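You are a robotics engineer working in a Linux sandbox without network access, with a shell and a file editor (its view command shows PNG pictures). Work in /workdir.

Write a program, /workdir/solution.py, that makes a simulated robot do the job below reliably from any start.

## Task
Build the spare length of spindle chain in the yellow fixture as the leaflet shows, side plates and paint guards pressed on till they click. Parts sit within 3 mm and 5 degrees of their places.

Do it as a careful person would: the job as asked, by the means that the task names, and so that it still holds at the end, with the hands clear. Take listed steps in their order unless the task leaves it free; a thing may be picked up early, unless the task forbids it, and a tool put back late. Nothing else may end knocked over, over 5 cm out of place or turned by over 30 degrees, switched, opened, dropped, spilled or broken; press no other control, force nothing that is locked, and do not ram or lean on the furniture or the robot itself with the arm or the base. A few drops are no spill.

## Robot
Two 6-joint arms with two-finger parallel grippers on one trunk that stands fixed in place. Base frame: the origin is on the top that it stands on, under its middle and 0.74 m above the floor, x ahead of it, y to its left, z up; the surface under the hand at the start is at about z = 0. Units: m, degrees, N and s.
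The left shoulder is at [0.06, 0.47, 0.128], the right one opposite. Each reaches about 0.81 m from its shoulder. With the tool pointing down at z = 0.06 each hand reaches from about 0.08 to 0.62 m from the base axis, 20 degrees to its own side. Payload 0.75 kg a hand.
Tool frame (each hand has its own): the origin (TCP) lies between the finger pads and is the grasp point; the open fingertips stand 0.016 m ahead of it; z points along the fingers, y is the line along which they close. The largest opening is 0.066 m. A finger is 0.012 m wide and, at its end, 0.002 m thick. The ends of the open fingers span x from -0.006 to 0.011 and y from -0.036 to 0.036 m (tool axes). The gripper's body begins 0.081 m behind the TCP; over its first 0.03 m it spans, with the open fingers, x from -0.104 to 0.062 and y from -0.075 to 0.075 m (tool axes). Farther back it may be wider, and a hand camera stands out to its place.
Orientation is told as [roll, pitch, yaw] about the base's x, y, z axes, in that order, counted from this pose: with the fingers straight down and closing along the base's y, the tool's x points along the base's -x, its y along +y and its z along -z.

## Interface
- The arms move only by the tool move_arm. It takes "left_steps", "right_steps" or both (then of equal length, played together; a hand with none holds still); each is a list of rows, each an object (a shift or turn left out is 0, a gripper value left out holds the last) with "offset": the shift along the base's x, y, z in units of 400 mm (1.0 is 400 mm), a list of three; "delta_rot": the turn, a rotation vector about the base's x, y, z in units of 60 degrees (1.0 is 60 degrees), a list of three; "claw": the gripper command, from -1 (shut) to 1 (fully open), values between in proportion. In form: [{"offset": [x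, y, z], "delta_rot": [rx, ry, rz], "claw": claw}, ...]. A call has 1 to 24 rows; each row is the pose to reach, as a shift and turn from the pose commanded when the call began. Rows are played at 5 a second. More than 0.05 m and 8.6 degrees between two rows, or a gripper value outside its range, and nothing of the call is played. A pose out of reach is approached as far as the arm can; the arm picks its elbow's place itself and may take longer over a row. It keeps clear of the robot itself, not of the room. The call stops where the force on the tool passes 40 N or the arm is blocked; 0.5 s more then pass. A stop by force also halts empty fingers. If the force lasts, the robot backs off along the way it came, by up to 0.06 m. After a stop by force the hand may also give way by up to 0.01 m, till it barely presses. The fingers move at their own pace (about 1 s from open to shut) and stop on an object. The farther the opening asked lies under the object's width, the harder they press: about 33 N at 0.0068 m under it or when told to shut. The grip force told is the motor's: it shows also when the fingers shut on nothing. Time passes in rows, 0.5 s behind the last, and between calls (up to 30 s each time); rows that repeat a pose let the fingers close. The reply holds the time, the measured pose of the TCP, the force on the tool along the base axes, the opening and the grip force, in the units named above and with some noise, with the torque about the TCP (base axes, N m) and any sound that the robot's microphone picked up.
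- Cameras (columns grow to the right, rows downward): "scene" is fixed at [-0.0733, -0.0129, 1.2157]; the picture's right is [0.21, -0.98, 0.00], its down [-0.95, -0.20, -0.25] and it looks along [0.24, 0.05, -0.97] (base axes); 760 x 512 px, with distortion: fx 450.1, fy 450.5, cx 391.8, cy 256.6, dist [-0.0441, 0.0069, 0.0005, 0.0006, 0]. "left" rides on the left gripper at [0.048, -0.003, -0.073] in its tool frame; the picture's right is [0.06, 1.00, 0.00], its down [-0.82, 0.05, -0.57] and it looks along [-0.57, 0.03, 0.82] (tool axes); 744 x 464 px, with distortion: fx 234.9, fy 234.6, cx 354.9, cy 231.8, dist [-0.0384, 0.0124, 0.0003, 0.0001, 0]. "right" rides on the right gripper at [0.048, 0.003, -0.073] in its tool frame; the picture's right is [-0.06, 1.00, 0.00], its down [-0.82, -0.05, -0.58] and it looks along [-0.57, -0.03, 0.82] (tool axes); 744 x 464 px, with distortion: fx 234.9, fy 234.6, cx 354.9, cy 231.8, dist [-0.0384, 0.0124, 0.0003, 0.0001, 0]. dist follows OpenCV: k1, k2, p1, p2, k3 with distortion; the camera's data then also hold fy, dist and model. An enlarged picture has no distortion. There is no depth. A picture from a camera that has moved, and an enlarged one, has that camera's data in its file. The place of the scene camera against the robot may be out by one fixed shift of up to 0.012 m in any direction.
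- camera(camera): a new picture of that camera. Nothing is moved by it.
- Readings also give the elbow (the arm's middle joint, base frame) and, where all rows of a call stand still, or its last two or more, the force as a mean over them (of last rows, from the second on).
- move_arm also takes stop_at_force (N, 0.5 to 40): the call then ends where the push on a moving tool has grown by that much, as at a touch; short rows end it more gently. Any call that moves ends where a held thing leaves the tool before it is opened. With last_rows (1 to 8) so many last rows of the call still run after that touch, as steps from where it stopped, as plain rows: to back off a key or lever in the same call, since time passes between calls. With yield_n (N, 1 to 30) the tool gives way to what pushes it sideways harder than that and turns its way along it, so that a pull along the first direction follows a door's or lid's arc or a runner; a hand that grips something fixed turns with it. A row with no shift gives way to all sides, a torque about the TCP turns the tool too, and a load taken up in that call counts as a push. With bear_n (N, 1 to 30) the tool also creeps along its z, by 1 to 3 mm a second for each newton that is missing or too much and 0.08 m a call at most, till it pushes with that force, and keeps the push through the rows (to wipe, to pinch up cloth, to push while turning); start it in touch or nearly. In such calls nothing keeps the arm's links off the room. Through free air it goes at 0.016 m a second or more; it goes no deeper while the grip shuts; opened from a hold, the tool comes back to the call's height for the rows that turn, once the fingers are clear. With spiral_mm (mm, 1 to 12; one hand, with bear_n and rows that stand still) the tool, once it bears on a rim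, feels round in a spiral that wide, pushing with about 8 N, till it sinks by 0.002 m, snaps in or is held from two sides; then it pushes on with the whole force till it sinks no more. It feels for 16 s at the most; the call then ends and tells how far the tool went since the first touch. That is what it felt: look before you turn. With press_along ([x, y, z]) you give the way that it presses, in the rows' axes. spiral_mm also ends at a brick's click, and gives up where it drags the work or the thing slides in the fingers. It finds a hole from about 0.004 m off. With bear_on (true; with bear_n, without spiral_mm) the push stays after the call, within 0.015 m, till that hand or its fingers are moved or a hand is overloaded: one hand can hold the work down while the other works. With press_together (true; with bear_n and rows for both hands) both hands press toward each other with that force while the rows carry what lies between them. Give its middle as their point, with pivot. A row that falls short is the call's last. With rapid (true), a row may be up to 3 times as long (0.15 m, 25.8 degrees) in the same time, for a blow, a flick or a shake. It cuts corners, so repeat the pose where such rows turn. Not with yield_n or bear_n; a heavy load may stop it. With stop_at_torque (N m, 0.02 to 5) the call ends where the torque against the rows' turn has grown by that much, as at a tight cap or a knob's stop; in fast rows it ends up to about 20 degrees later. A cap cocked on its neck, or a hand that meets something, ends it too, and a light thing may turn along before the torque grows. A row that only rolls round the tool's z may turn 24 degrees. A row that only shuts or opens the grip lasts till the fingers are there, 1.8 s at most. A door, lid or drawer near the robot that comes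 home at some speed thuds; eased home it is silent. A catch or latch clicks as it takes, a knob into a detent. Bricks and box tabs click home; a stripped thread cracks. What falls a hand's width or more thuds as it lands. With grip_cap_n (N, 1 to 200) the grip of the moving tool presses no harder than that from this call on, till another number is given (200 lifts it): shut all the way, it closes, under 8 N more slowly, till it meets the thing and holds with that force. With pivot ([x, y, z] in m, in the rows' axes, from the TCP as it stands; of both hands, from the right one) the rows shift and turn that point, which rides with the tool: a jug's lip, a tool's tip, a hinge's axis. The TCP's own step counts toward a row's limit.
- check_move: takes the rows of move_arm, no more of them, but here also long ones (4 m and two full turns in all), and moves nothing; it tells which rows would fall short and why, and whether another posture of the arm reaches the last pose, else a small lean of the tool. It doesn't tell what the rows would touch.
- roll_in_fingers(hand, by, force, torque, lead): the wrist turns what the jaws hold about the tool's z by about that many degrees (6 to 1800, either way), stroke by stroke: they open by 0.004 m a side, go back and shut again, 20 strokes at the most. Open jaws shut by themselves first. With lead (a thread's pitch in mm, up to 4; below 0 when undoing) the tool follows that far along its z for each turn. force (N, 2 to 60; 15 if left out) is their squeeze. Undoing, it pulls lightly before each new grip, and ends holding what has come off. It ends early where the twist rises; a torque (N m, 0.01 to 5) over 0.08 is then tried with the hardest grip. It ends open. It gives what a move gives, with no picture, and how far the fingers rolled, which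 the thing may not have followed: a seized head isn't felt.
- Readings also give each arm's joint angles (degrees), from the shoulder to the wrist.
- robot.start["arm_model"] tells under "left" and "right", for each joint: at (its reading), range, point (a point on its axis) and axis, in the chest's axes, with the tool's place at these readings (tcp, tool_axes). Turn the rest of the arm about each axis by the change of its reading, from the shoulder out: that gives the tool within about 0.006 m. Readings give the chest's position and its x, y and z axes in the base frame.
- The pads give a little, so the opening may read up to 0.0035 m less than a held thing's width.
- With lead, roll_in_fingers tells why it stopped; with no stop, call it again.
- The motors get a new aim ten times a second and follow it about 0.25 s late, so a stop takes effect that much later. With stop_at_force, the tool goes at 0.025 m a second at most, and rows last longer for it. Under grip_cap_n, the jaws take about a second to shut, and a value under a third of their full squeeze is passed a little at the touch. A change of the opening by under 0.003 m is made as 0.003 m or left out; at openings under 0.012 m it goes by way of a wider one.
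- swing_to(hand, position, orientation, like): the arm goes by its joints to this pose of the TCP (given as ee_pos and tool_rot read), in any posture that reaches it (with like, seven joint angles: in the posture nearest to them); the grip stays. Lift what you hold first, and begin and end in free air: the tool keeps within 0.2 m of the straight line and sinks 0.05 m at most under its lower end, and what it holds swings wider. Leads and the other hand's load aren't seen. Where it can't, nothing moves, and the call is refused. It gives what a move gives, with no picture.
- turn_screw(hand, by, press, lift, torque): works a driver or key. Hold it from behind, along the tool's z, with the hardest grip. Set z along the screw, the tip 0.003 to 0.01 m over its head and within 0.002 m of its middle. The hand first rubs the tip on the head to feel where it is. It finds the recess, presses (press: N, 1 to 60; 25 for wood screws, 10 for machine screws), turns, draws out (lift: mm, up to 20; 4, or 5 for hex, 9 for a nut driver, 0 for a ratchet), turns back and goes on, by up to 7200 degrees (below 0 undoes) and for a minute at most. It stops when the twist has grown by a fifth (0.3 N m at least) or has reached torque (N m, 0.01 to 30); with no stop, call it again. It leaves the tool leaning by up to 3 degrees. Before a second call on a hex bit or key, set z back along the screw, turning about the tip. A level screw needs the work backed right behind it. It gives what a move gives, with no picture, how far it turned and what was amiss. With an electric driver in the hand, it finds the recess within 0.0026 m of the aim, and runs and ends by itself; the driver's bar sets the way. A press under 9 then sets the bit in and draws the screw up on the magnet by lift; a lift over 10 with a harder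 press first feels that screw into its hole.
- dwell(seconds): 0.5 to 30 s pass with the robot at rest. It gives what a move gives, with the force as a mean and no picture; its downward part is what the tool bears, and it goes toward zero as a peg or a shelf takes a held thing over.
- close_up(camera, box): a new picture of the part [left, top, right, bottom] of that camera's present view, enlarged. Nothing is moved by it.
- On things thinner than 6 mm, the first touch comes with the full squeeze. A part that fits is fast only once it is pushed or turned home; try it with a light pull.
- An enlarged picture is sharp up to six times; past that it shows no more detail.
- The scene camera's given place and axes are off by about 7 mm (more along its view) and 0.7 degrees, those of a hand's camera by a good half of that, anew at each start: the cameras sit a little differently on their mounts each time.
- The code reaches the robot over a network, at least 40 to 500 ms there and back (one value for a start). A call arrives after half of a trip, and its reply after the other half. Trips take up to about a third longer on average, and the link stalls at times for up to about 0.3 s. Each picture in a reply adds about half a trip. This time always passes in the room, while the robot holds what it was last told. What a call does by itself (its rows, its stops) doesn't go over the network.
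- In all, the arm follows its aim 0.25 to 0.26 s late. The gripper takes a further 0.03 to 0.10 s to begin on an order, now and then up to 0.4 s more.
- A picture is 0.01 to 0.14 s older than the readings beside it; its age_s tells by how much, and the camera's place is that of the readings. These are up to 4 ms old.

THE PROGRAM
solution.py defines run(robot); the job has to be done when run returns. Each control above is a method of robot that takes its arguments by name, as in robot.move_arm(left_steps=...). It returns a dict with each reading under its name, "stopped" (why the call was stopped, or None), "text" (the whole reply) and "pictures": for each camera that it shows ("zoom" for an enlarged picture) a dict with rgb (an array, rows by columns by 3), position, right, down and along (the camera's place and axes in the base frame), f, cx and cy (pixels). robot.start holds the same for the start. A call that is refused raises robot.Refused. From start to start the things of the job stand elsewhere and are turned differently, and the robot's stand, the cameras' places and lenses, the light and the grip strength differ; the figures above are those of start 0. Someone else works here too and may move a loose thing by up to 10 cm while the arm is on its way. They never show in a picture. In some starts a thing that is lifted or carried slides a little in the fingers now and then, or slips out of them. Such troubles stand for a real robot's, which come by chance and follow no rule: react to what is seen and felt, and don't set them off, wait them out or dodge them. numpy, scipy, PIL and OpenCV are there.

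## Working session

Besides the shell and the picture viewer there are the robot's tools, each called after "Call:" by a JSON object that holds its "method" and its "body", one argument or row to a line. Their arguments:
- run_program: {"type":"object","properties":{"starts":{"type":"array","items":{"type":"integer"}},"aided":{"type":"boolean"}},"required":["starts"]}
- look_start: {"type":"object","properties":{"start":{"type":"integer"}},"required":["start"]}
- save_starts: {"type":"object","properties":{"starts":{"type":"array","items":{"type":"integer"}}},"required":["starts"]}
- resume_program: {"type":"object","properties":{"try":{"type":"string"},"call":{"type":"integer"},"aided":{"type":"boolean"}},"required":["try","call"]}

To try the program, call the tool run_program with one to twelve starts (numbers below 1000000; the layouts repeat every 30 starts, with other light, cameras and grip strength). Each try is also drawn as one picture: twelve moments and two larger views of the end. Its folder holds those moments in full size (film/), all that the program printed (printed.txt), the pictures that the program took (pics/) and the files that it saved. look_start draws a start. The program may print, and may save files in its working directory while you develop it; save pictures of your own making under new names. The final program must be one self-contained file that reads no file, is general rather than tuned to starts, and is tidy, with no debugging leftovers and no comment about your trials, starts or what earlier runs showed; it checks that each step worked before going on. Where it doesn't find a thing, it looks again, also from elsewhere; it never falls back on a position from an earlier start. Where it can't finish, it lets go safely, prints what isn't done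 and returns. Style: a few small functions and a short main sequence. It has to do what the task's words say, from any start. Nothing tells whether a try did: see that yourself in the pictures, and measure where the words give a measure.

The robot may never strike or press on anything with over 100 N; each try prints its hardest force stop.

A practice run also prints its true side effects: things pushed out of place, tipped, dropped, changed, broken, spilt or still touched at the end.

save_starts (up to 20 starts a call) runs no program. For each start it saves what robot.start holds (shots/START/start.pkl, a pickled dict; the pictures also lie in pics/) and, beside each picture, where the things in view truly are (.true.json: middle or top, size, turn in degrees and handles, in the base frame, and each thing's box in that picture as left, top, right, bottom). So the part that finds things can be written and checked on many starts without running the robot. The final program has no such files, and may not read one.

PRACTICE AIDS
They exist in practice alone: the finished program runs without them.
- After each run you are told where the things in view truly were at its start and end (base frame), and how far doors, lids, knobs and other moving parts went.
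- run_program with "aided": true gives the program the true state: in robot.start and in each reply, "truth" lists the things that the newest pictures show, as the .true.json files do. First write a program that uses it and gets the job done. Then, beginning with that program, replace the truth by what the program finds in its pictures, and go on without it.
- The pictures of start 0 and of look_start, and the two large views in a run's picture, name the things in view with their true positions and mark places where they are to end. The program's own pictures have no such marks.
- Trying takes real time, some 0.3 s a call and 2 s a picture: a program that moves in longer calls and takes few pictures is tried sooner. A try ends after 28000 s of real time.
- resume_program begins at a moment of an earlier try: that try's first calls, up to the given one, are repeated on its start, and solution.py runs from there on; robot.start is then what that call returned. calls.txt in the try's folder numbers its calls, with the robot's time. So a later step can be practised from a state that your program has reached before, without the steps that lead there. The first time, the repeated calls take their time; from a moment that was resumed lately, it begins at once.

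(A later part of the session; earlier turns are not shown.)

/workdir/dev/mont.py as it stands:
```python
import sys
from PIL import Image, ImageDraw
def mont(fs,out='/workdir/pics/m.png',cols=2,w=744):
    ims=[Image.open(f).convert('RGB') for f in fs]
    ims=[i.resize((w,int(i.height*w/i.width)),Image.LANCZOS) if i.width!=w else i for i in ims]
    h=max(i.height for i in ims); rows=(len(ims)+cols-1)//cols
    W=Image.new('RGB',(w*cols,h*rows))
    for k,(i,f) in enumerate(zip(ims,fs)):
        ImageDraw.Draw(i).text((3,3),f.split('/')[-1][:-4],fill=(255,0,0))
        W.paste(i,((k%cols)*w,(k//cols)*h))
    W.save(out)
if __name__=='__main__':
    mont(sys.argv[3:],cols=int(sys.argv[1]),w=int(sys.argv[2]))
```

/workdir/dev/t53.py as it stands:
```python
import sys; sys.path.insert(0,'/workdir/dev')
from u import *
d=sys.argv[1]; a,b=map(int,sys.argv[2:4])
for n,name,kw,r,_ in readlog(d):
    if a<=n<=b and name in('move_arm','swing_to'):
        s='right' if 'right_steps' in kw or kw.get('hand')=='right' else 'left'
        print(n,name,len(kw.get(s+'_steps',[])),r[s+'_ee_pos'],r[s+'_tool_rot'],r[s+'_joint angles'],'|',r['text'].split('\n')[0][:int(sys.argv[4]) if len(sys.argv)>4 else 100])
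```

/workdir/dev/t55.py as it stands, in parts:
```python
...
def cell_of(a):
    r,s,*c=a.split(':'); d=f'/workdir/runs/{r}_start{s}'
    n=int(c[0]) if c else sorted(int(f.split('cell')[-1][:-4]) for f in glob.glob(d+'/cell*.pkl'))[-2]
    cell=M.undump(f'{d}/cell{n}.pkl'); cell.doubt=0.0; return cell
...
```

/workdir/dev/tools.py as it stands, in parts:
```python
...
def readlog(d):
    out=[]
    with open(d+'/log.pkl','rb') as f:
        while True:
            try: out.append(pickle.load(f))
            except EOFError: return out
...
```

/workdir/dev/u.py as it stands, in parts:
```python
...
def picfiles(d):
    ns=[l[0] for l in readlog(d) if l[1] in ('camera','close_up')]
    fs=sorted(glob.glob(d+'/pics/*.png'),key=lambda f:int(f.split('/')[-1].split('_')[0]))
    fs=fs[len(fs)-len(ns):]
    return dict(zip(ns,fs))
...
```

Call:
{"method": "run_program", "body": {
  "starts": [1,14,10,35,38,41,32,47,34,36,43,49],
  "aided": true
}}

```text
start 1: the program ran to its end; ended at 1156 s after 413 calls; force stops 0; side effects: none; picture: runs/022_start1/film.png
truly, at the start (base frame, m): pin link middle [0.17, 0.048, 0.023], turned 111.0 degrees; pin link middle [0.318, 0.362, 0.023], turned -31.0 degrees; pin link middle [0.234, 0.355, 0.023], turned -151.0 degrees; roller link middle [0.346, 0.277, 0.009], turned -34.0 degrees; roller link middle [0.142, 0.147, 0.009], turned -113.0 degrees; roller link middle [0.335, 0.434, 0.009], turned 89.0 degrees; roller link middle [0.38, 0.372, 0.009], turned 62.0 degrees; black spindle middle [0.388, 0.148, 0.077], turned 88.0 degrees; silver spindle middle [0.381, -0.052, 0.089], turned 88.0 degrees; black spindle middle [0.386, 0.098, 0.077], turned 88.0 degrees; black spindle middle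 [0.384, 0.048, 0.077], turned 88.0 degrees; silver spindle middle [0.379, -0.102, 0.089], turned 88.0 degrees; black spindle middle [0.382, -0.002, 0.077], turned 88.0 degrees; side plate middle [0.181, -0.129, 0.022], turned -82.0 degrees; side plate middle [0.227, -0.122, 0.022], turned -82.0 degrees; side plate middle [0.272, -0.115, 0.022], turned -82.0 degrees
truly, at the end (base frame, m): pin link middle [0.258, 0.161, 0.035], turned 90.0 degrees; pin link middle [0.258, 0.09, 0.035], turned 90.0 degrees; pin link middle [0.216, 0.024, 0.012], turned 98.0 degrees; roller link middle [0.346, 0.277, 0.009], turned -34.0 degrees; roller link middle [0.142, 0.147, 0.009], turned -113.0 degrees; roller link middle [0.335, 0.434, 0.009], turned 89.0 degrees; roller link middle [0.38, 0.372, 0.009], turned 62.0 degrees; black spindle middle [0.388, 0.148, 0.077], turned 88.0 degrees; silver spindle middle [0.381, -0.052, 0.089], turned 88.0 degrees; black spindle middle [0.386, 0.097, 0.077], turned 88.0 degrees; black spindle middle [0.384, 0.048, 0.077], turned 88.0 degrees; silver spindle middle [0.379, -0.102, 0.089], turned 88.0 degrees; black spindle middle [0.382, -0.002, 0.077], turned 88.0 degrees; side plate middle [0.181, -0.129, 0.022], turned -82.0 degrees; side plate middle [0.227, -0.122, 0.022], turned -82.0 degrees; side plate middle [0.272, -0.115, 0.022], turned -82.0 degrees
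Trying again: forced drop
Trying again: forced drop
Trying again: forced drop over the fixture
Trying again: a pin link is not to be found
Trying again: a pin link is not to be found
Trying again: a pin link is not to be found
Trying again: a pin link is not to be found
Trying again: a pin link is not where it was
Trying again: a pin link is not to be found
Not done: 1 x pin link, 4 x roller link, 3 x side plate, 2 x silver spindle, 4 x black spindle, 4 x paint guard

start 14: the program ran to its end; ended at 1442 s after 667 calls; force stops 0; side effects: none; picture: runs/022_start14/film.png
truly, at the start (base frame, m): pin link middle [0.399, 0.132, 0.023], turned -37.0 degrees; pin link middle [0.053, 0.133, 0.023], turned 132.0 degrees; pin link middle [0.389, 0.273, 0.023], turned -170.0 degrees; roller link middle [0.127, 0.262, 0.009], turned -4.0 degrees; roller link middle [0.194, -0.139, 0.009], turned -67.0 degrees; roller link middle [0.38, 0.015, 0.009], turned 84.0 degrees; roller link middle [0.171, 0.113, 0.009], turned -90.0 degrees; black spindle middle [0.433, 0.063, 0.077], turned 92.0 degrees; silver spindle middle [0.438, -0.137, 0.089], turned 92.0 degrees; black spindle middle [0.434, 0.013, 0.077], turned 92.0 degrees; black spindle middle [0.435, -0.037, 0.077], turned 92.0 degrees; silver spindle middle [0.44, -0.187, 0.089], turned 92.0 degrees; black spindle middle [0.437, -0.087, 0.077], turned 92.0 degrees; side plate middle [0.218, -0.276, 0.022], turned -69.0 degrees; side plate middle [0.261, -0.26, 0.022], turned -69.0 degrees; side plate middle [0.304, -0.244, 0.022], turned -69.0 degrees
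truly, at the end (base frame, m): pin link middle [0.258, -0.081, 0.035], turned 90.0 degrees; pin link middle [0.258, 0.061, 0.035], turned 90.0 degrees; pin link middle [0.258, -0.01, 0.035], turned 90.0 degrees; roller link middle [0.259, 0.025, 0.024], turned 90.0 degrees; roller link middle [0.258, -0.116, 0.024], turned -90.0 degrees; roller link middle [0.258, -0.045, 0.024], turned -91.0 degrees; roller link middle [0.258, 0.095, 0.024], turned -89.0 degrees; black spindle middle [0.433, 0.063, 0.077], turned 92.0 degrees; silver spindle middle [0.438, -0.137, 0.089], turned 92.0 degrees; black spindle middle [0.434, 0.013, 0.077], turned 92.0 degrees; black spindle middle [0.435, -0.037, 0.077], turned 92.0 degrees; silver spindle middle [0.44, -0.187, 0.089], turned 92.0 degrees; black spindle middle [0.437, -0.087, 0.077], turned 92.0 degrees; side plate middle [0.258, 0.061, 0.035], turned 91.0 degrees; side plate middle [0.258, -0.01, 0.035], turned -90.0 degrees; side plate middle [0.258, -0.081, 0.035], turned -91.0 degrees
Trying again: forced drop
Trying again: forced drop
Trying again: forced drop
Trying again: a roller link is not where it was
Trying again: forced drop
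Trying again: forced drop over the fixture
Trying again: forced drop
Trying again: a side plate is not where it was
Trying again: forced drop
Trying again: a side plate is not where it was
Trying again: forced drop
links and plates done
CRASH SystemError()

start 10: the program ran to its end; ended at 1372 s after 658 calls; force stops 5, the hardest at 42 N; side effects: none; picture: runs/022_start10/film.png
truly, at the start (base frame, m): pin link middle [0.157, -0.107, 0.023], turned 10.0 degrees; pin link middle [0.325, 0.192, 0.023], turned -128.0 degrees; pin link middle [0.014, 0.127, 0.023], turned 131.0 degrees; roller link middle [0.117, 0.118, 0.009], turned 26.0 degrees; roller link middle [0.391, 0.154, 0.009], turned -138.0 degrees; roller link middle [0.092, 0.053, 0.009], turned -20.0 degrees; roller link middle [0.338, -0.085, 0.009], turned 147.0 degrees; black spindle middle [0.415, 0.016, 0.077], turned 93.0 degrees; silver spindle middle [0.426, -0.183, 0.089], turned 93.0 degrees; black spindle middle [0.417, -0.033, 0.077], turned 93.0 degrees; black spindle middle [0.42, -0.083, 0.077], turned 93.0 degrees; silver spindle middle [0.429, -0.233, 0.089], turned 93.0 degrees; black spindle middle [0.423, -0.133, 0.077], turned 93.0 degrees; side plate middle [0.255, -0.255, 0.022], turned -94.0 degrees; side plate middle [0.301, -0.258, 0.022], turned -94.0 degrees; side plate middle [0.346, -0.262, 0.022], turned -94.0 degrees
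truly, at the end (base frame, m): pin link middle [0.258, -0.081, 0.035], turned -89.0 degrees; pin link middle [0.258, 0.06, 0.035], turned -90.0 degrees; pin link middle [0.258, -0.01, 0.035], turned -90.0 degrees; roller link middle [0.258, 0.025, 0.024], turned -90.0 degrees; roller link middle [0.259, 0.096, 0.024], turned 90.0 degrees; roller link middle [0.258, -0.045, 0.024], turned -91.0 degrees; roller link middle [0.258, -0.116, 0.024], turned 90.0 degrees; black spindle middle [0.415, 0.016, 0.077], turned 93.0 degrees; silver spindle middle [0.426, -0.183, 0.089], turned 93.0 degrees; black spindle middle [0.417, -0.033, 0.077], turned 93.0 degrees; black spindle middle [0.42, -0.083, 0.077], turned 93.0 degrees; silver spindle middle [0.429, -0.233, 0.089], turned 93.0 degrees; black spindle middle [0.423, -0.133, 0.077], turned 93.0 degrees; side plate middle [0.259, 0.06, 0.035], turned 90.0 degrees; side plate middle [0.258, -0.01, 0.035], turned -90.0 degrees; side plate middle [0.258, -0.081, 0.035], turned 91.0 degrees
Trying again: forced drop
Trying again: forced drop
Trying again: a roller link is not where it was
Trying again: forced drop
Trying again: forced drop
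Trying again: forced drop
Trying again: forced drop
Trying again: forced drop over the fixture
Trying again: a side plate has not clicked
Trying again: a side plate has not clicked
Trying again: a side plate has not clicked
Trying again: a side plate has not clicked
Trying again: a side plate has not clicked
Not done: 1 x side plate, 2 x silver spindle, 4 x black spindle, 4 x paint guard

start 35: the program ran to its end; ended at 1038 s after 376 calls; force stops 0; side effects: none; picture: runs/022_start35/film.png
truly, at the start (base frame, m): pin link middle [0.134, 0.234, 0.023], turned -129.0 degrees; pin link middle [0.418, 0.066, 0.023], turned -28.0 degrees; pin link middle [0.34, -0.142, 0.023], turned 61.0 degrees; roller link middle [0.33, 0.018, 0.009], turned 71.0 degrees; roller link middle [0.22, 0.313, 0.009], turned -113.0 degrees; roller link middle [0.29, 0.349, 0.009], turned 46.0 degrees; roller link middle [0.337, 0.271, 0.009], turned 94.0 degrees; black spindle middle [0.443, -0.032, 0.077], turned 87.0 degrees; silver spindle middle [0.432, -0.231, 0.089], turned 87.0 degrees; black spindle middle [0.44, -0.082, 0.077], turned 87.0 degrees; black spindle middle [0.437, -0.132, 0.077], turned 87.0 degrees; silver spindle middle [0.429, -0.281, 0.089], turned 87.0 degrees; black spindle middle [0.434, -0.182, 0.077], turned 87.0 degrees; side plate middle [0.251, -0.248, 0.022], turned -89.0 degrees; side plate middle [0.297, -0.246, 0.022], turned -89.0 degrees; side plate middle [0.343, -0.245, 0.022], turned -89.0 degrees
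truly, at the end (base frame, m): pin link middle [0.258, 0.06, 0.035], turned 90.0 degrees; pin link middle [0.258, -0.01, 0.035], turned 90.0 degrees; pin link middle [0.201, -0.087, 0.006], turned -92.0 degrees; roller link middle [0.33, 0.018, 0.009], turned 71.0 degrees; roller link middle [0.22, 0.313, 0.009], turned -113.0 degrees; roller link middle [0.29, 0.349, 0.009], turned 46.0 degrees; roller link middle [0.337, 0.271, 0.009], turned 94.0 degrees; black spindle middle [0.443, -0.032, 0.077], turned 87.0 degrees; silver spindle middle [0.432, -0.231, 0.089], turned 87.0 degrees; black spindle middle [0.44, -0.082, 0.077], turned 87.0 degrees; black spindle middle [0.437, -0.132, 0.077], turned 87.0 degrees; silver spindle middle [0.429, -0.281, 0.089], turned 87.0 degrees; black spindle middle [0.434, -0.182, 0.077], turned 87.0 degrees; side plate middle [0.251, -0.248, 0.022], turned -89.0 degrees; side plate middle [0.297, -0.246, 0.022], turned -89.0 degrees; side plate middle [0.343, -0.245, 0.022], turned -89.0 degrees
Trying again: forced drop
Trying again: forced drop over the fixture
Trying again: forced drop
Trying again: no hand can bring a pin link to its place
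Trying again: no hand can bring a pin link to its place
Trying again: a pin link is not where it was
Trying again: no hand can bring a pin link to its place
Trying again: a pin link is not to be found
Trying again: a pin link is not to be found
Not done: 1 x pin link, 4 x roller link, 3 x side plate, 2 x silver spindle, 4 x black spindle, 4 x paint guard

start 38: the program ran to its end; ended at 1538 s after 671 calls; force stops 0; side effects: none; picture: runs/022_start38/film.png
truly, at the start (base frame, m): pin link middle [0.379, 0.263, 0.023], turned -41.0 degrees; pin link middle [0.115, 0.213, 0.023], turned -40.0 degrees; pin link middle [0.138, 0.013, 0.023], turned -171.0 degrees; roller link middle [0.311, -0.048, 0.009], turned 86.0 degrees; roller link middle [0.141, -0.039, 0.009], turned -140.0 degrees; roller link middle [0.261, 0.229, 0.009], turned 84.0 degrees; roller link middle [0.437, 0.068, 0.009], turned -80.0 degrees; black spindle middle [0.407, -0.044, 0.077], turned 99.0 degrees; silver spindle middle [0.44, -0.242, 0.089], turned 99.0 degrees; black spindle middle [0.415, -0.094, 0.077], turned 99.0 degrees; black spindle middle [0.424, -0.143, 0.077], turned 99.0 degrees; silver spindle middle [0.448, -0.291, 0.089], turned 99.0 degrees; black spindle middle [0.432, -0.192, 0.077], turned 99.0 degrees; side plate middle [0.229, -0.266, 0.022], turned -87.0 degrees; side plate middle [0.274, -0.263, 0.022], turned -87.0 degrees; side plate middle [0.32, -0.261, 0.022], turned -87.0 degrees
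truly, at the end (base frame, m): pin link middle [0.258, -0.01, 0.035], turned 91.0 degrees; pin link middle [0.258, -0.081, 0.035], turned -90.0 degrees; pin link middle [0.257, 0.061, 0.035], turned -90.0 degrees; roller link middle [0.258, -0.045, 0.024], turned 89.0 degrees; roller link middle [0.258, -0.116, 0.024], turned -89.0 degrees; roller link middle [0.258, 0.025, 0.024], turned 90.0 degrees; roller link middle [0.258, 0.096, 0.024], turned -90.0 degrees; black spindle middle [0.407, -0.044, 0.077], turned 99.0 degrees; silver spindle middle [0.44, -0.242, 0.089], turned 99.0 degrees; black spindle middle [0.415, -0.094, 0.077], turned 99.0 degrees; black spindle middle [0.424, -0.143, 0.077], turned 99.0 degrees; silver spindle middle [0.448, -0.291, 0.089], turned 99.0 degrees; black spindle middle [0.432, -0.192, 0.077], turned 99.0 degrees; side plate middle [0.257, 0.061, 0.035], turned 90.0 degrees; side plate middle [0.258, -0.01, 0.035], turned -90.0 degrees; side plate middle [0.258, -0.081, 0.035], turned -90.0 degrees
Trying again: forced drop
Trying again: forced drop
Trying again: forced drop
Trying again: forced drop over the fixture
Trying again: a roller link is not where it was
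Trying again: forced drop
Trying again: forced drop
Trying again: forced drop
Trying again: a side plate is not where it was
Trying again: forced drop
links and plates done
CRASH SystemError()

start 41: the program ran to its end; ended at 1800 s after 780 calls; force stops 0; side effects: none; picture: runs/022_start41/film.png
truly, at the start (base frame, m): pin link middle [0.14, -0.01, 0.023], turned 133.0 degrees; pin link middle [0.446, 0.265, 0.023], turned -120.0 degrees; pin link middle [0.401, 0.167, 0.023], turned -2.0 degrees; roller link middle [0.364, 0.083, 0.009], turned 2.0 degrees; roller link middle [0.431, 0.101, 0.009], turned 136.0 degrees; roller link middle [0.217, 0.25, 0.009], turned 50.0 degrees; roller link middle [0.22, 0.169, 0.009], turned 85.0 degrees; black spindle middle [0.439, 0.035, 0.077], turned 89.0 degrees; silver spindle middle [0.434, -0.165, 0.089], turned 89.0 degrees; black spindle middle [0.438, -0.015, 0.077], turned 89.0 degrees; black spindle middle [0.436, -0.065, 0.077], turned 89.0 degrees; silver spindle middle [0.433, -0.215, 0.089], turned 89.0 degrees; black spindle middle [0.435, -0.115, 0.077], turned 89.0 degrees; side plate middle [0.167, -0.26, 0.022], turned -90.0 degrees; side plate middle [0.213, -0.259, 0.022], turned -90.0 degrees; side plate middle [0.259, -0.259, 0.022], turned -90.0 degrees
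truly, at the end (base frame, m): pin link middle [0.258, -0.081, 0.035], turned 89.0 degrees; pin link middle [0.258, 0.06, 0.035], turned -90.0 degrees; pin link middle [0.258, -0.01, 0.035], turned 90.0 degrees; roller link middle [0.258, 0.025, 0.024], turned -90.0 degrees; roller link middle [0.258, -0.116, 0.024], turned 90.0 degrees; roller link middle [0.258, -0.046, 0.024], turned -90.0 degrees; roller link middle [0.258, 0.095, 0.024], turned 90.0 degrees; black spindle middle [0.439, 0.035, 0.077], turned 89.0 degrees; silver spindle middle [0.434, -0.165, 0.089], turned 89.0 degrees; black spindle middle [0.438, -0.015, 0.077], turned 89.0 degrees; black spindle middle [0.436, -0.065, 0.077], turned 89.0 degrees; silver spindle middle [0.433, -0.215, 0.089], turned 89.0 degrees; black spindle middle [0.435, -0.115, 0.077], turned 89.0 degrees; side plate middle [0.258, -0.01, 0.035], turned -90.0 degrees; side plate middle [0.237, -0.071, 0.017], turned -90.0 degrees; side plate middle [0.258, -0.081, 0.035], turned -91.0 degrees
Trying again: forced drop
Trying again: forced drop
Trying again: forced drop
Trying again: forced drop
Trying again: forced drop
Trying again: forced drop over the fixture
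Trying again: a side plate is not where it was
Trying again: forced drop
Trying again: forced drop
Trying again: a side plate is not where it was
Trying again: a side plate is not to be found
Trying again: a side plate is not where it was
Trying again: a side plate is not where it was
Not done: 1 x side plate, 2 x silver spindle, 4 x black spindle, 4 x paint guard

start 32: the program ran to its end; ended at 1157 s after 526 calls; force stops 0; side effects: none; picture: runs/022_start32/film.png
truly, at the start (base frame, m): pin link middle [0.337, 0.09, 0.023], turned 30.0 degrees; pin link middle [0.289, 0.205, 0.023], turned -126.0 degrees; pin link middle [0.125, 0.056, 0.023], turned -54.0 degrees; roller link middle [0.399, 0.117, 0.009], turned 95.0 degrees; roller link middle [0.141, -0.015, 0.009], turned -147.0 degrees; roller link middle [0.268, 0.331, 0.009], turned 130.0 degrees; roller link middle [0.089, 0.231, 0.009], turned -146.0 degrees; black spindle middle [0.436, -0.016, 0.077], turned 80.0 degrees; silver spindle middle [0.403, -0.213, 0.089], turned 80.0 degrees; black spindle middle [0.428, -0.065, 0.077], turned 80.0 degrees; black spindle middle [0.42, -0.114, 0.077], turned 80.0 degrees; silver spindle middle [0.395, -0.262, 0.089], turned 80.0 degrees; black spindle middle [0.411, -0.163, 0.077], turned 80.0 degrees; side plate middle [0.182, -0.222, 0.022], turned -97.0 degrees; side plate middle [0.228, -0.228, 0.022], turned -97.0 degrees; side plate middle [0.273, -0.233, 0.022], turned -97.0 degrees
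truly, at the end (base frame, m): pin link middle [0.258, -0.08, 0.035], turned 90.0 degrees; pin link middle [0.258, 0.061, 0.035], turned -91.0 degrees; pin link middle [0.257, -0.01, 0.035], turned 90.0 degrees; roller link middle [0.258, 0.096, 0.024], turned 91.0 degrees; roller link middle [0.258, -0.115, 0.024], turned -90.0 degrees; roller link middle [0.258, 0.026, 0.024], turned 89.0 degrees; roller link middle [0.258, -0.045, 0.024], turned 91.0 degrees; black spindle middle [0.436, -0.016, 0.077], turned 80.0 degrees; silver spindle middle [0.403, -0.213, 0.089], turned 80.0 degrees; black spindle middle [0.428, -0.065, 0.077], turned 80.0 degrees; black spindle middle [0.42, -0.114, 0.077], turned 80.0 degrees; silver spindle middle [0.395, -0.262, 0.089], turned 80.0 degrees; black spindle middle [0.411, -0.163, 0.077], turned 80.0 degrees; side plate middle [0.257, -0.01, 0.035], turned -90.0 degrees; side plate middle [0.258, 0.061, 0.035], turned 89.0 degrees; side plate middle [0.258, -0.08, 0.035], turned -90.0 degrees
Trying again: forced drop
Trying again: forced drop
Trying again: forced drop
Trying again: forced drop
Trying again: forced drop
Trying again: forced drop
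Trying again: forced drop
links and plates done
CRASH SystemError()

start 47: the program ran to its end; ended at 2005 s after 789 calls; force stops 0; side effects: none; picture: runs/022_start47/film.png
truly, at the start (base frame, m): pin link middle [0.155, 0.172, 0.023], turned -102.0 degrees; pin link middle [0.313, -0.104, 0.023], turned 93.0 degrees; pin link middle [0.177, -0.043, 0.023], turned -174.0 degrees; roller link middle [0.428, 0.243, 0.009], turned -43.0 degrees; roller link middle [0.154, -0.139, 0.009], turned 177.0 degrees; roller link middle [0.334, 0.334, 0.009], turned -49.0 degrees; roller link middle [0.14, 0.108, 0.009], turned -40.0 degrees; black spindle middle [0.398, 0.119, 0.077], turned 97.0 degrees; silver spindle middle [0.422, -0.08, 0.089], turned 97.0 degrees; black spindle middle [0.404, 0.069, 0.077], turned 97.0 degrees; black spindle middle [0.41, 0.019, 0.077], turned 97.0 degrees; silver spindle middle [0.428, -0.13, 0.089], turned 97.0 degrees; black spindle middle [0.416, -0.03, 0.077], turned 97.0 degrees; side plate middle [0.103, -0.225, 0.022], turned -85.0 degrees; side plate middle [0.149, -0.221, 0.022], turned -85.0 degrees; side plate middle [0.194, -0.216, 0.022], turned -85.0 degrees
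truly, at the end (base frame, m): pin link middle [0.258, 0.061, 0.035], turned -91.0 degrees; pin link middle [0.258, -0.01, 0.035], turned 91.0 degrees; pin link middle [0.258, -0.081, 0.035], turned 90.0 degrees; roller link middle [0.258, -0.045, 0.024], turned -91.0 degrees; roller link middle [0.258, -0.116, 0.024], turned -90.0 degrees; roller link middle [0.258, 0.096, 0.024], turned -90.0 degrees; roller link middle [0.258, 0.025, 0.024], turned -90.0 degrees; black spindle middle [0.398, 0.119, 0.077], turned 97.0 degrees; silver spindle middle [0.422, -0.08, 0.089], turned 97.0 degrees; black spindle middle [0.404, 0.069, 0.077], turned 97.0 degrees; black spindle middle [0.41, 0.019, 0.077], turned 97.0 degrees; silver spindle middle [0.428, -0.13, 0.089], turned 97.0 degrees; black spindle middle [0.416, -0.03, 0.077], turned 97.0 degrees; side plate middle [0.258, -0.081, 0.035], turned -91.0 degrees; side plate middle [0.179, -0.216, 0.012], turned -85.0 degrees; side plate middle [0.258, -0.01, 0.035], turned 91.0 degrees
Trying again: forced drop
Trying again: forced drop
Trying again: forced drop
Trying again: a roller link is not where it was
Trying again: the left arm stopped: stopped in row 6 (left hand): the held thing left the tool; the commanded pose is now the measured one
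Trying again: forced drop
Trying again: forced drop
Trying again: a side plate is not where it was
Trying again: a side plate is not where it was
Trying again: a side plate is not to be found
Trying again: a side plate is not to be found
Trying again: a side plate is not to be found
Trying again: a side plate is not where it was
Trying again: a side plate is not where it was
Not done: 1 x side plate, 2 x silver spindle, 4 x black spindle, 4 x paint guard

start 34: the program ran to its end; ended at 1200 s after 484 calls; force stops 0; side effects: none; picture: runs/022_start34/film.png
truly, at the start (base frame, m): pin link middle [0.234, 0.278, 0.023], turned -112.0 degrees; pin link middle [0.202, -0.064, 0.023], turned -34.0 degrees; pin link middle [0.167, 0.304, 0.023], turned -171.0 degrees; roller link middle [0.249, 0.194, 0.009], turned 125.0 degrees; roller link middle [0.159, 0.01, 0.009], turned 112.0 degrees; roller link middle [0.143, 0.134, 0.009], turned -168.0 degrees; roller link middle [0.34, 0.016, 0.009], turned 36.0 degrees; black spindle middle [0.413, -0.017, 0.077], turned 91.0 degrees; silver spindle middle [0.417, -0.217, 0.089], turned 91.0 degrees; black spindle middle [0.414, -0.067, 0.077], turned 91.0 degrees; black spindle middle [0.415, -0.117, 0.077], turned 91.0 degrees; silver spindle middle [0.418, -0.267, 0.089], turned 91.0 degrees; black spindle middle [0.416, -0.167, 0.077], turned 91.0 degrees; side plate middle [0.101, -0.225, 0.022], turned -99.0 degrees; side plate middle [0.146, -0.232, 0.022], turned -99.0 degrees; side plate middle [0.192, -0.239, 0.022], turned -99.0 degrees
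truly, at the end (base frame, m): pin link middle [0.258, 0.061, 0.035], turned 89.0 degrees; pin link middle [0.258, -0.081, 0.035], turned -89.0 degrees; pin link middle [0.258, -0.01, 0.035], turned 89.0 degrees; roller link middle [0.258, -0.046, 0.024], turned -90.0 degrees; roller link middle [0.258, 0.096, 0.024], turned 91.0 degrees; roller link middle [0.258, 0.025, 0.024], turned 90.0 degrees; roller link middle [0.317, 0.028, 0.008], turned 33.0 degrees; black spindle middle [0.413, -0.017, 0.077], turned 91.0 degrees; silver spindle middle [0.417, -0.217, 0.089], turned 91.0 degrees; black spindle middle [0.414, -0.067, 0.077], turned 91.0 degrees; black spindle middle [0.415, -0.117, 0.077], turned 91.0 degrees; silver spindle middle [0.418, -0.267, 0.089], turned 91.0 degrees; black spindle middle [0.416, -0.167, 0.077], turned 91.0 degrees; side plate middle [0.101, -0.225, 0.022], turned -99.0 degrees; side plate middle [0.146, -0.232, 0.022], turned -99.0 degrees; side plate middle [0.192, -0.239, 0.022], turned -99.0 degrees
Trying again: forced drop
Trying again: forced drop
Trying again: forced drop
Trying again: forced drop
Trying again: a roller link is not where it was
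Trying again: a roller link is not where it was
Trying again: a roller link is not where it was
Trying again: a roller link is not where it was
Trying again: a roller link is not where it was
Trying again: a roller link is not where it was
Trying again: a roller link is not where it was
Not done: 1 x roller link, 3 x side plate, 2 x silver spindle, 4 x black spindle, 4 x paint guard

start 36: the program ran to its end; ended at 1667 s after 795 calls; force stops 6, the hardest at 42 N; side effects: none; picture: runs/022_start36/film.png
truly, at the start (base frame, m): pin link middle [0.2, 0.156, 0.023], turned -50.0 degrees; pin link middle [0.369, 0.058, 0.023], turned -161.0 degrees; pin link middle [0.136, 0.215, 0.023], turned -109.0 degrees; roller link middle [0.331, 0.153, 0.009], turned 44.0 degrees; roller link middle [0.33, 0.29, 0.009], turned 57.0 degrees; roller link middle [0.33, 0.429, 0.009], turned 152.0 degrees; roller link middle [0.197, 0.367, 0.009], turned 11.0 degrees; black spindle middle [0.446, 0.109, 0.077], turned 89.0 degrees; silver spindle middle [0.444, -0.091, 0.089], turned 89.0 degrees; black spindle middle [0.445, 0.059, 0.077], turned 89.0 degrees; black spindle middle [0.445, 0.009, 0.077], turned 89.0 degrees; silver spindle middle [0.443, -0.141, 0.089], turned 89.0 degrees; black spindle middle [0.444, -0.041, 0.077], turned 89.0 degrees; side plate middle [0.285, -0.154, 0.022], turned -88.0 degrees; side plate middle [0.331, -0.152, 0.022], turned -88.0 degrees; side plate middle [0.377, -0.15, 0.022], turned -88.0 degrees
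truly, at the end (base frame, m): pin link middle [0.257, 0.09, 0.035], turned 90.0 degrees; pin link middle [0.258, 0.02, 0.035], turned -90.0 degrees; pin link middle [0.258, 0.161, 0.035], turned -90.0 degrees; roller link middle [0.258, -0.016, 0.024], turned -90.0 degrees; roller link middle [0.258, 0.055, 0.024], turned -89.0 degrees; roller link middle [0.258, 0.125, 0.024], turned 90.0 degrees; roller link middle [0.258, 0.195, 0.024], turned -90.0 degrees; black spindle middle [0.446, 0.109, 0.077], turned 89.0 degrees; silver spindle middle [0.444, -0.091, 0.089], turned 89.0 degrees; black spindle middle [0.445, 0.059, 0.077], turned 89.0 degrees; black spindle middle [0.445, 0.009, 0.077], turned 89.0 degrees; silver spindle middle [0.443, -0.141, 0.089], turned 89.0 degrees; black spindle middle [0.444, -0.041, 0.077], turned 89.0 degrees; side plate middle [0.257, 0.09, 0.035], turned 90.0 degrees; side plate middle [0.258, 0.02, 0.035], turned -90.0 degrees; side plate middle [0.258, 0.16, 0.035], turned 90.0 degrees
Trying again: forced drop
Trying again: forced drop
Trying again: forced drop
Trying again: a roller link is not where it was
Trying again: a roller link is not where it was
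Trying again: forced drop
Trying again: a roller link is not where it was
Trying again: forced drop
Trying again: forced drop
Trying again: forced drop
Trying again: a side plate has not clicked
Trying again: a side plate has not clicked
Trying again: a side plate has not clicked
Trying again: a side plate has not clicked
Trying again: a side plate has not clicked
Trying again: a side plate has not clicked
Not done: 1 x side plate, 2 x silver spindle, 4 x black spindle, 4 x paint guard

start 43: the program ran to its end; ended at 1164 s after 556 calls; force stops 0; side effects: none; picture: runs/022_start43/film.png
truly, at the start (base frame, m): pin link middle [0.161, -0.08, 0.023], turned -98.0 degrees; pin link middle [0.173, 0.307, 0.023], turned 118.0 degrees; pin link middle [0.389, 0.101, 0.023], turned -171.0 degrees; roller link middle [0.432, 0.053, 0.009], turned 33.0 degrees; roller link middle [0.357, -0.014, 0.009], turned 113.0 degrees; roller link middle [0.165, 0.168, 0.009], turned -148.0 degrees; roller link middle [0.324, 0.187, 0.009], turned -167.0 degrees; black spindle middle [0.436, -0.023, 0.077], turned 90.0 degrees; silver spindle middle [0.434, -0.223, 0.089], turned 90.0 degrees; black spindle middle [0.435, -0.073, 0.077], turned 90.0 degrees; black spindle middle [0.435, -0.123, 0.077], turned 90.0 degrees; silver spindle middle [0.434, -0.273, 0.089], turned 90.0 degrees; black spindle middle [0.434, -0.173, 0.077], turned 90.0 degrees; side plate middle [0.249, -0.247, 0.022], turned -93.0 degrees; side plate middle [0.295, -0.249, 0.022], turned -93.0 degrees; side plate middle [0.341, -0.252, 0.022], turned -93.0 degrees
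truly, at the end (base frame, m): pin link middle [0.258, -0.08, 0.035], turned -90.0 degrees; pin link middle [0.258, -0.01, 0.035], turned -90.0 degrees; pin link middle [0.259, 0.061, 0.035], turned -90.0 degrees; roller link middle [0.258, 0.096, 0.024], turned -89.0 degrees; roller link middle [0.258, -0.116, 0.024], turned -91.0 degrees; roller link middle [0.258, -0.045, 0.024], turned 89.0 degrees; roller link middle [0.259, 0.026, 0.024], turned 90.0 degrees; black spindle middle [0.436, -0.023, 0.077], turned 90.0 degrees; silver spindle middle [0.434, -0.223, 0.089], turned 90.0 degrees; black spindle middle [0.435, -0.073, 0.077], turned 90.0 degrees; black spindle middle [0.435, -0.123, 0.077], turned 90.0 degrees; silver spindle middle [0.434, -0.273, 0.089], turned 90.0 degrees; black spindle middle [0.434, -0.173, 0.077], turned 90.0 degrees; side plate middle [0.258, -0.01, 0.035], turned 90.0 degrees; side plate middle [0.258, -0.08, 0.035], turned -90.0 degrees; side plate middle [0.259, 0.061, 0.035], turned 90.0 degrees
Trying again: forced drop
Trying again: forced drop
Trying again: forced drop
Trying again: forced drop
Trying again: forced drop
Trying again: forced drop
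Trying again: forced drop
links and plates done
CRASH SystemError()

start 49: the program ran to its end; ended at 1061 s after 385 calls; force stops 2, the hardest at 41 N; side effects: none; picture: runs/022_start49/film.png
truly, at the start (base frame, m): pin link middle [0.351, 0.068, 0.023], turned 171.0 degrees; pin link middle [0.31, 0.19, 0.023], turned -155.0 degrees; pin link middle [0.169, -0.05, 0.023], turned -89.0 degrees; roller link middle [0.226, 0.211, 0.009], turned -156.0 degrees; roller link middle [0.374, 0.197, 0.009], turned -100.0 degrees; roller link middle [0.28, 0.321, 0.009], turned -86.0 degrees; roller link middle [0.332, -0.061, 0.009], turned 73.0 degrees; black spindle middle [0.425, -0.039, 0.077], turned 87.0 degrees; silver spindle middle [0.414, -0.239, 0.089], turned 87.0 degrees; black spindle middle [0.422, -0.089, 0.077], turned 87.0 degrees; black spindle middle [0.419, -0.139, 0.077], turned 87.0 degrees; silver spindle middle [0.411, -0.289, 0.089], turned 87.0 degrees; black spindle middle [0.416, -0.189, 0.077], turned 87.0 degrees; side plate middle [0.17, -0.202, 0.022], turned -102.0 degrees; side plate middle [0.215, -0.211, 0.022], turned -102.0 degrees; side plate middle [0.26, -0.221, 0.022], turned -102.0 degrees
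truly, at the end (base frame, m): pin link middle [0.258, -0.009, 0.035], turned 90.0 degrees; pin link middle [0.258, 0.06, 0.035], turned -90.0 degrees; pin link middle [0.205, 0.004, 0.023], turned -140.0 degrees; roller link middle [0.226, 0.211, 0.009], turned -156.0 degrees; roller link middle [0.374, 0.197, 0.009], turned -100.0 degrees; roller link middle [0.28, 0.321, 0.009], turned -86.0 degrees; roller link middle [0.332, -0.061, 0.009], turned 73.0 degrees; black spindle middle [0.425, -0.039, 0.077], turned 87.0 degrees; silver spindle middle [0.414, -0.239, 0.089], turned 87.0 degrees; black spindle middle [0.422, -0.089, 0.077], turned 87.0 degrees; black spindle middle [0.419, -0.139, 0.077], turned 87.0 degrees; silver spindle middle [0.411, -0.289, 0.089], turned 87.0 degrees; black spindle middle [0.416, -0.189, 0.077], turned 87.0 degrees; side plate middle [0.17, -0.202, 0.022], turned -102.0 degrees; side plate middle [0.215, -0.211, 0.022], turned -102.0 degrees; side plate middle [0.26, -0.221, 0.022], turned -102.0 degrees
Trying again: the right arm stopped: stopped in row 5 (right hand): the force on the tool passed its limit at 41 N (the readings are from after the stop); the commanded pose is now the measured one
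Trying again: the right arm stopped: stopped in row 5 (right hand): the force on the tool passed its limit at 40 N (the readings are from after the stop); the commanded pose is now the measured one
Trying again: the fingers missed a pin link
Trying again: a pin link is not to be found
Trying again: a pin link is not to be found
Trying again: a pin link is not to be found
Trying again: a pin link is not where it was
Trying again: a pin link is not to be found
Trying again: a pin link is not to be found
Not done: 1 x pin link, 4 x roller link, 3 x side plate, 2 x silver spindle, 4 x black spindle, 4 x paint guard
```

```bash
cd /workdir
sed -E "s/\('(lea|bla|sil|sid|rol)'[^)]*\),? ?//g" runs/022_start49/notes.txt | grep -v settle | cut -c1-260 | head -32
```

```text
27 43s stock [('fix', 252, -9, 18, 0.0), ('rac', 410, -162, 6, 0.52), ('tra', 208, -211, 12, 0.39), ('pai', 148, 182, 10, 0.66), ('pin', 303, 191, 23, 0.63), ('pai', 416, 286, 10, 0.59), ('pai', 176, 48, 10, 0.58), ('pin', 345, 69, 23, 0.55), ('pin', 163, -48,
49 103s stock [('fix', 252, -9, 18, 0.0), ('rac', 409, -165, 7, 0.41), ('tra', 208, -212, 12, 0.39), ('pai', 148, 182, 11, 0.76), ('pai', 416, 286, 10, 0.7), ('pai', 176, 48, 11, 0.69), ('pin', 345, 69, 23, 0.67), ('pin', 303, 191, 23, 0.63), ('pin', 163, -49,
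49 103s TAKE pin link right 0 0.72 [163.0 -48.5 23.0] [252.1 -78.5 12.0]
51 128s spot pin link 0.61 step=[-0.8 2.6 -0.6 -0.2 -0.6 0.2]
54 130s spot pin link 0.57 step=[-1.9 0.6 -0.3 -1.0 -0.1 -0.1]
55 132s TROUBLE the right arm stopped: stopped in row 5 (right hand): the force on the tool passed its limit at 41 N (the readings are from after the stop); the commanded pose is now the measured one 
58 139s TAKE pin link left 0 0.68 [303.3 191.4 22.7] [251.5 61.5 12.0]
60 142s spot pin link 0.60 step=[-0.3 1.3 1.9 -0.8 0.3 0.8]
63 145s spot pin link 0.60 step=[-0.0 0.2 -0.2 0.0 0.0 -0.0]
65 148s gripped 40.70 miss=[-0.6 0.1 0.4 -0.1 -0.2 -0.3] F=[-1.6 0.1 5.2]
66 150s lifted 40.70
68 152s locate 0.80 step=[-2.9 1.2 -1.0]
68 152s   moved [-1.0 -0.1 -0.8]
69 152s   in fingers 0.65 [-0.5 -0.3 -0.1 0.0 -0.2 -0.0] 40.70
69 152s   seat 0.77
69 152s measure seat=[-0.1 -0.0 0.0 -0.0 0.0 0.0] off=[-1.3 -1.4 43.5 0.1 -0.0 0.2]
71 155s   in fingers 0.58 [0.2 0.2 -0.2 -0.0 -0.2 0.1] 40.70
71 155s   seat 0.67
71 155s measure seat=[-0.6 0.1 0.1 -0.1 -0.0 -0.0] off=[0.7 -0.3 11.5 0.3 0.0 0.1]
74 162s entered off=[0.5 0.3 0.6 0.1 -0.2 0.0] F=[0.3 -1.1 7.4]
75 162s   in fingers 0.49 [-0.3 -0.0 0.3 -0.2 0.0 -0.2] 40.70
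75 162s   seat 0.64
75 162s measure seat=[-0.3 0.3 0.0 -0.1 -0.0 -0.0] off=[0.2 0.4 0.4 0.0 0.0 0.3]
78 165s   seat 0.77
78 165s PLACED pin link 0.54 off=[0.2 0.7 0.7 0.2 0.0 -0.2]
78 165s TAKE pin link right 0 0.85 [166.6 -45.4 22.1] [253.7 -79.0 12.0]
81 171s spot pin link 0.60 step=[-2.3 2.4 1.0 1.1 0.1 0.4]
84 174s spot pin link 0.57 step=[-1.8 0.2 -0.5 -1.0 -0.1 -0.0]
85 176s TROUBLE the right arm stopped: stopped in row 5 (right hand): the force on the tool passed its limit at 40 N (the readings are from after the stop); the commanded pose is now the measured one 
88 182s TAKE pin link left 0 0.82 [345.2 68.8 22.6] [253.4 -9.0 12.0]
90 186s spot pin link 0.60 step=[0.0 1.3 2.0 -0.7 0.4 -0.5]
93 189s spot pin link 0.59 step=[0.2 0.4 -0.3 0.0 -0.0 0.1]
```

```bash
cd /workdir; python3 dev/t53.py runs/022_start49 50 55 1 | cut -c1-150; python3 dev/t53.py runs/022_start49 82 85 1| cut -c1-150; awk '$1>=105' runs/022_start49/notes.txt | sed -E "s/\('(lea|bla|sil|sid|rol|fix|rac|tra|pai)'[^)]*\),? ?//g" | grep -E "TAKE|spot|grip|TROU|stock" | cut -c1-150 | head -12; rm -f pics/m.png; python3 dev/mont.py 2 560 runs/022_start49/o0051.jpg runs/022_start49/o0054.jpg runs/022_start49/o0081.jpg runs/022_start49/o0084.jpg
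```

```text
50 move_arm 10 [0.1603, -0.0428, 0.078] [1.5, 1.7, -1.4] [75.9, 19.7, 0.0, 92.4, 2.2, 66.8, 76.4] | t
52 move_arm 2 [0.163, -0.043, 0.072] [0.6, 1.8, -0.9] [75.6, 20.7, 0.0, 92.0, 2.1, 67.1, 75.6] | t
53 move_arm 5 [0.1652, -0.0392, 0.0622] [2.1, 1.1, -1.2] [75.6, 21.2, 0.0, 93.3, 1.8, 63.7, 76.0] | t
55 move_arm 5 [0.1661, -0.0374, 0.0631] [3.0, 1.7, -1.0] [75.2, 21.1, 0.0, 93.3, 2.7, 63.2, 75.0] | t
82 move_arm 2 [0.1656, -0.038, 0.072] [0.6, 1.8, -1.0] [75.4, 21.7, 0.0, 90.4, 2.0, 67.7, 75.7] | t
83 move_arm 5 [0.1671, -0.035, 0.0623] [2.0, 1.2, -1.1] [75.4, 22.1, 0.0, 91.9, 1.8, 64.4, 75.8] | t
85 move_arm 5 [0.168, -0.033, 0.0632] [2.9, 1.8, -1.2] [75.0, 22.0, 0.0, 91.9, 2.8, 63.8, 75.0] | t
118 239s TAKE pin link right 0 0.84 [169.1 -41.2 22.4] [253.2 -78.6 12.0]
122 249s spot pin link 0.60 step=[-3.2 0.7 0.3 0.9 0.1 0.1]
125 252s spot pin link 0.57 step=[-0.8 0.6 -0.3 -1.2 -0.2 -0.2]
127 255s gripped 0.00 miss=[-5.6 6.2 -30.5 -3.2 -1.0 0.3] F=[-2.2 -10.2 32.1]
129 258s TROUBLE the fingers missed a pin link 
153 302s stock []
175 369s stock []
175 369s TROUBLE a pin link is not to be found 
199 446s stock []
222 514s stock []
222 514s TROUBLE a pin link is not to be found 
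244 585s stock []
```

View /workdir/pics/m.png

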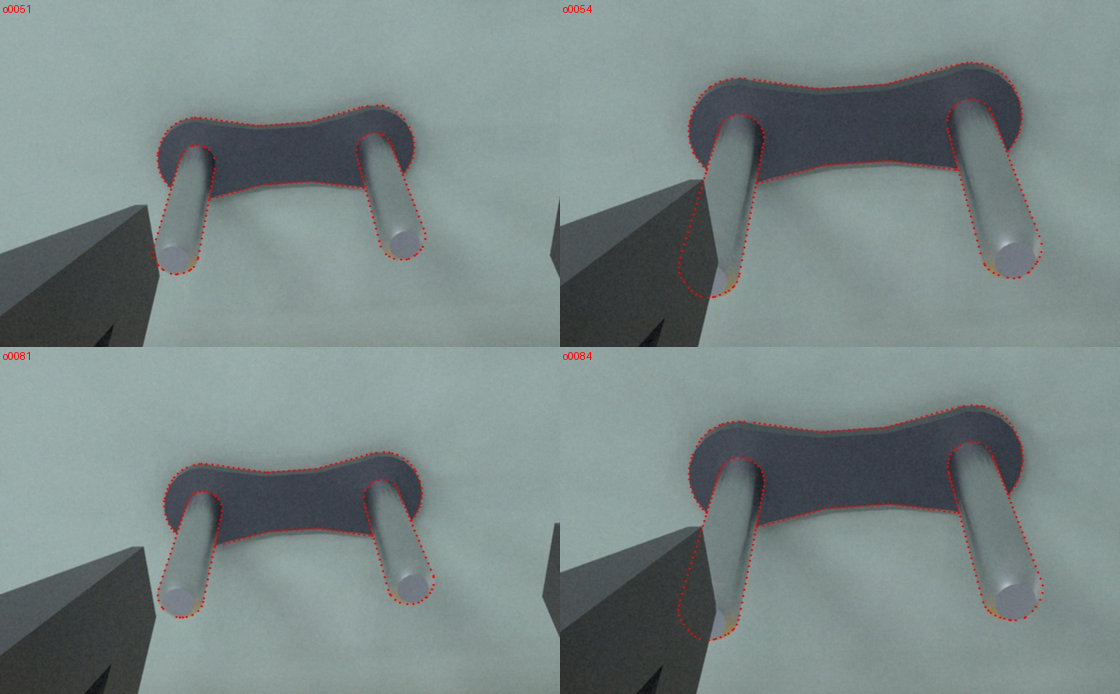

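```bash
cd /workdir; cat > dev/t57.py <<'E'
import sys; sys.path.insert(0,'/workdir/dev')
from t55 import *
for r in ('018','021','022'):
  for d in sorted(glob.glob(f'/workdir/runs/{r}_*')):
    try: c=cell_of(r+':'+d.split('start')[-1])
    except Exception as e: continue
    print(d[-11:].strip('/s'),*[np.round(h.shift*1000,1) for h in c.hands],end=' | ')
  print()
E
python3 dev/t57.py; python3 - <<'E'
import sys; sys.path.insert(0,'/workdir/dev')
from u import *
d='runs/022_start49'; P=picfiles(d)
print([(n,name,kw.get('camera'),P[n].split('/')[-1]) for n,name,kw,r,_ in readlog(d) if name=='close_up'][:2])
E
```

```text
018_start1 [ 4.7  2.2 -3.7] [-0.8  2.8  1.5] | 018_start10 [-2.9  1.4 -3.3] [-1.4 -1.5 -0.9] | 018_start13 [ 0.3 -1.9 -0.8] [-0.2 -1.  -4.2] | 018_start14 [-0.3 -2.  -0.7] [-3.1 -0.5 -6.5] | 018_start15 [-4.  -3.7 -3.9] [-2.8  3.8  3.6] | 018_start16 [-2.1 -0.6 -0.2] [ 5.4 -2.3 -6.8] | 018_start18 [-2.5 -0.7  2.2] [  1.9   1.2 -11.3] | 018_start19 [-3.2 -0.2 -3.9] [-5.2 -0.2  6.9] | 018_start2 [-3.6  1.5  4.7] [ 2.  -5.6 -4.7] | 018_start6 [-0.8 -3.1 -5.6] [-0.2 -1.8 -7.6] | 018_start7 [-3.   0.3  6.8] [ 1.6 -5.4 -5.4] | 018_start9 [-4.1 -3.9  4.2] [-1.7 -1.5 -7.9] | 
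021_start1 [ 4.7  2.2 -3.7] [-0.8  2.8  1.5] | 021_start10 [-2.9  1.4 -3.3] [-1.4 -1.5 -0.9] | 021_start14 [-0.3 -2.  -0.7] [-3.1 -0.5 -6.6] | 021_start16 [-2.1 -0.6 -0.2] [ 5.4 -2.3 -6.8] | 021_start32 [-2.8  3.  -1. ] [5.1 4.5 0.2] | 021_start33 [-0.7 -1.8 -2.1] [-1.9  0.4 -1. ] | 021_start34 [ 0.6  2.4 -5.5] [-6.7  1.5  5.7] | 021_start35 [ 3.   0.3 -5.1] [0.8 2.7 1.1] | 021_start38 [-3.5 -3.5  7. ] [-0.2 -0.8 -3.2] | 021_start41 [-1.6 -1.7 -2.9] [ 3.8  0.7 -8. ] | 021_start45 [ 2.5  0.6 -4.1] [ 1.2  1.2 -3.6] | 021_start47 [ 1.8  1.6 -1.8] [-1.9  1.7  1.5] | 
022_start1 [ 4.7  2.2 -3.7] [-0.8  2.8  1.5] | 022_start10 [-2.9  1.4 -3.3] [-1.4 -1.5 -0.9] | 022_start14 [-0.3 -2.  -0.7] [-3.1 -0.5 -6.6] | 022_start32 [-2.8  3.  -1. ] [5.1 4.5 0.2] | 022_start34 [ 0.6  2.4 -5.5] [-6.7  1.5  5.7] | 022_start35 [ 3.   0.3 -5.1] [0.8 2.7 1.1] | 022_start36 [-10.   -0.3   4.8] [-2.  -2.7 -0.3] | 022_start38 [-3.5 -3.4  7. ] [-0.2 -0.8 -3.1] | 022_start41 [-1.6 -1.7 -2.9] [ 3.8  0.7 -8. ] | 022_start43 [  4.5   0.4 -11.1] [-2.8  2.   3.5] | 022_start47 [ 1.8  1.6 -1.8] [-1.9  1.7  1.5] | 022_start49 [ 0.5  3.3 -4.8] [ 1.5  0.4 -1.9] | 
[(5, 'close_up', 'left', '006_zoom.png'), (19, 'close_up', 'right', '023_zoom.png')]
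```

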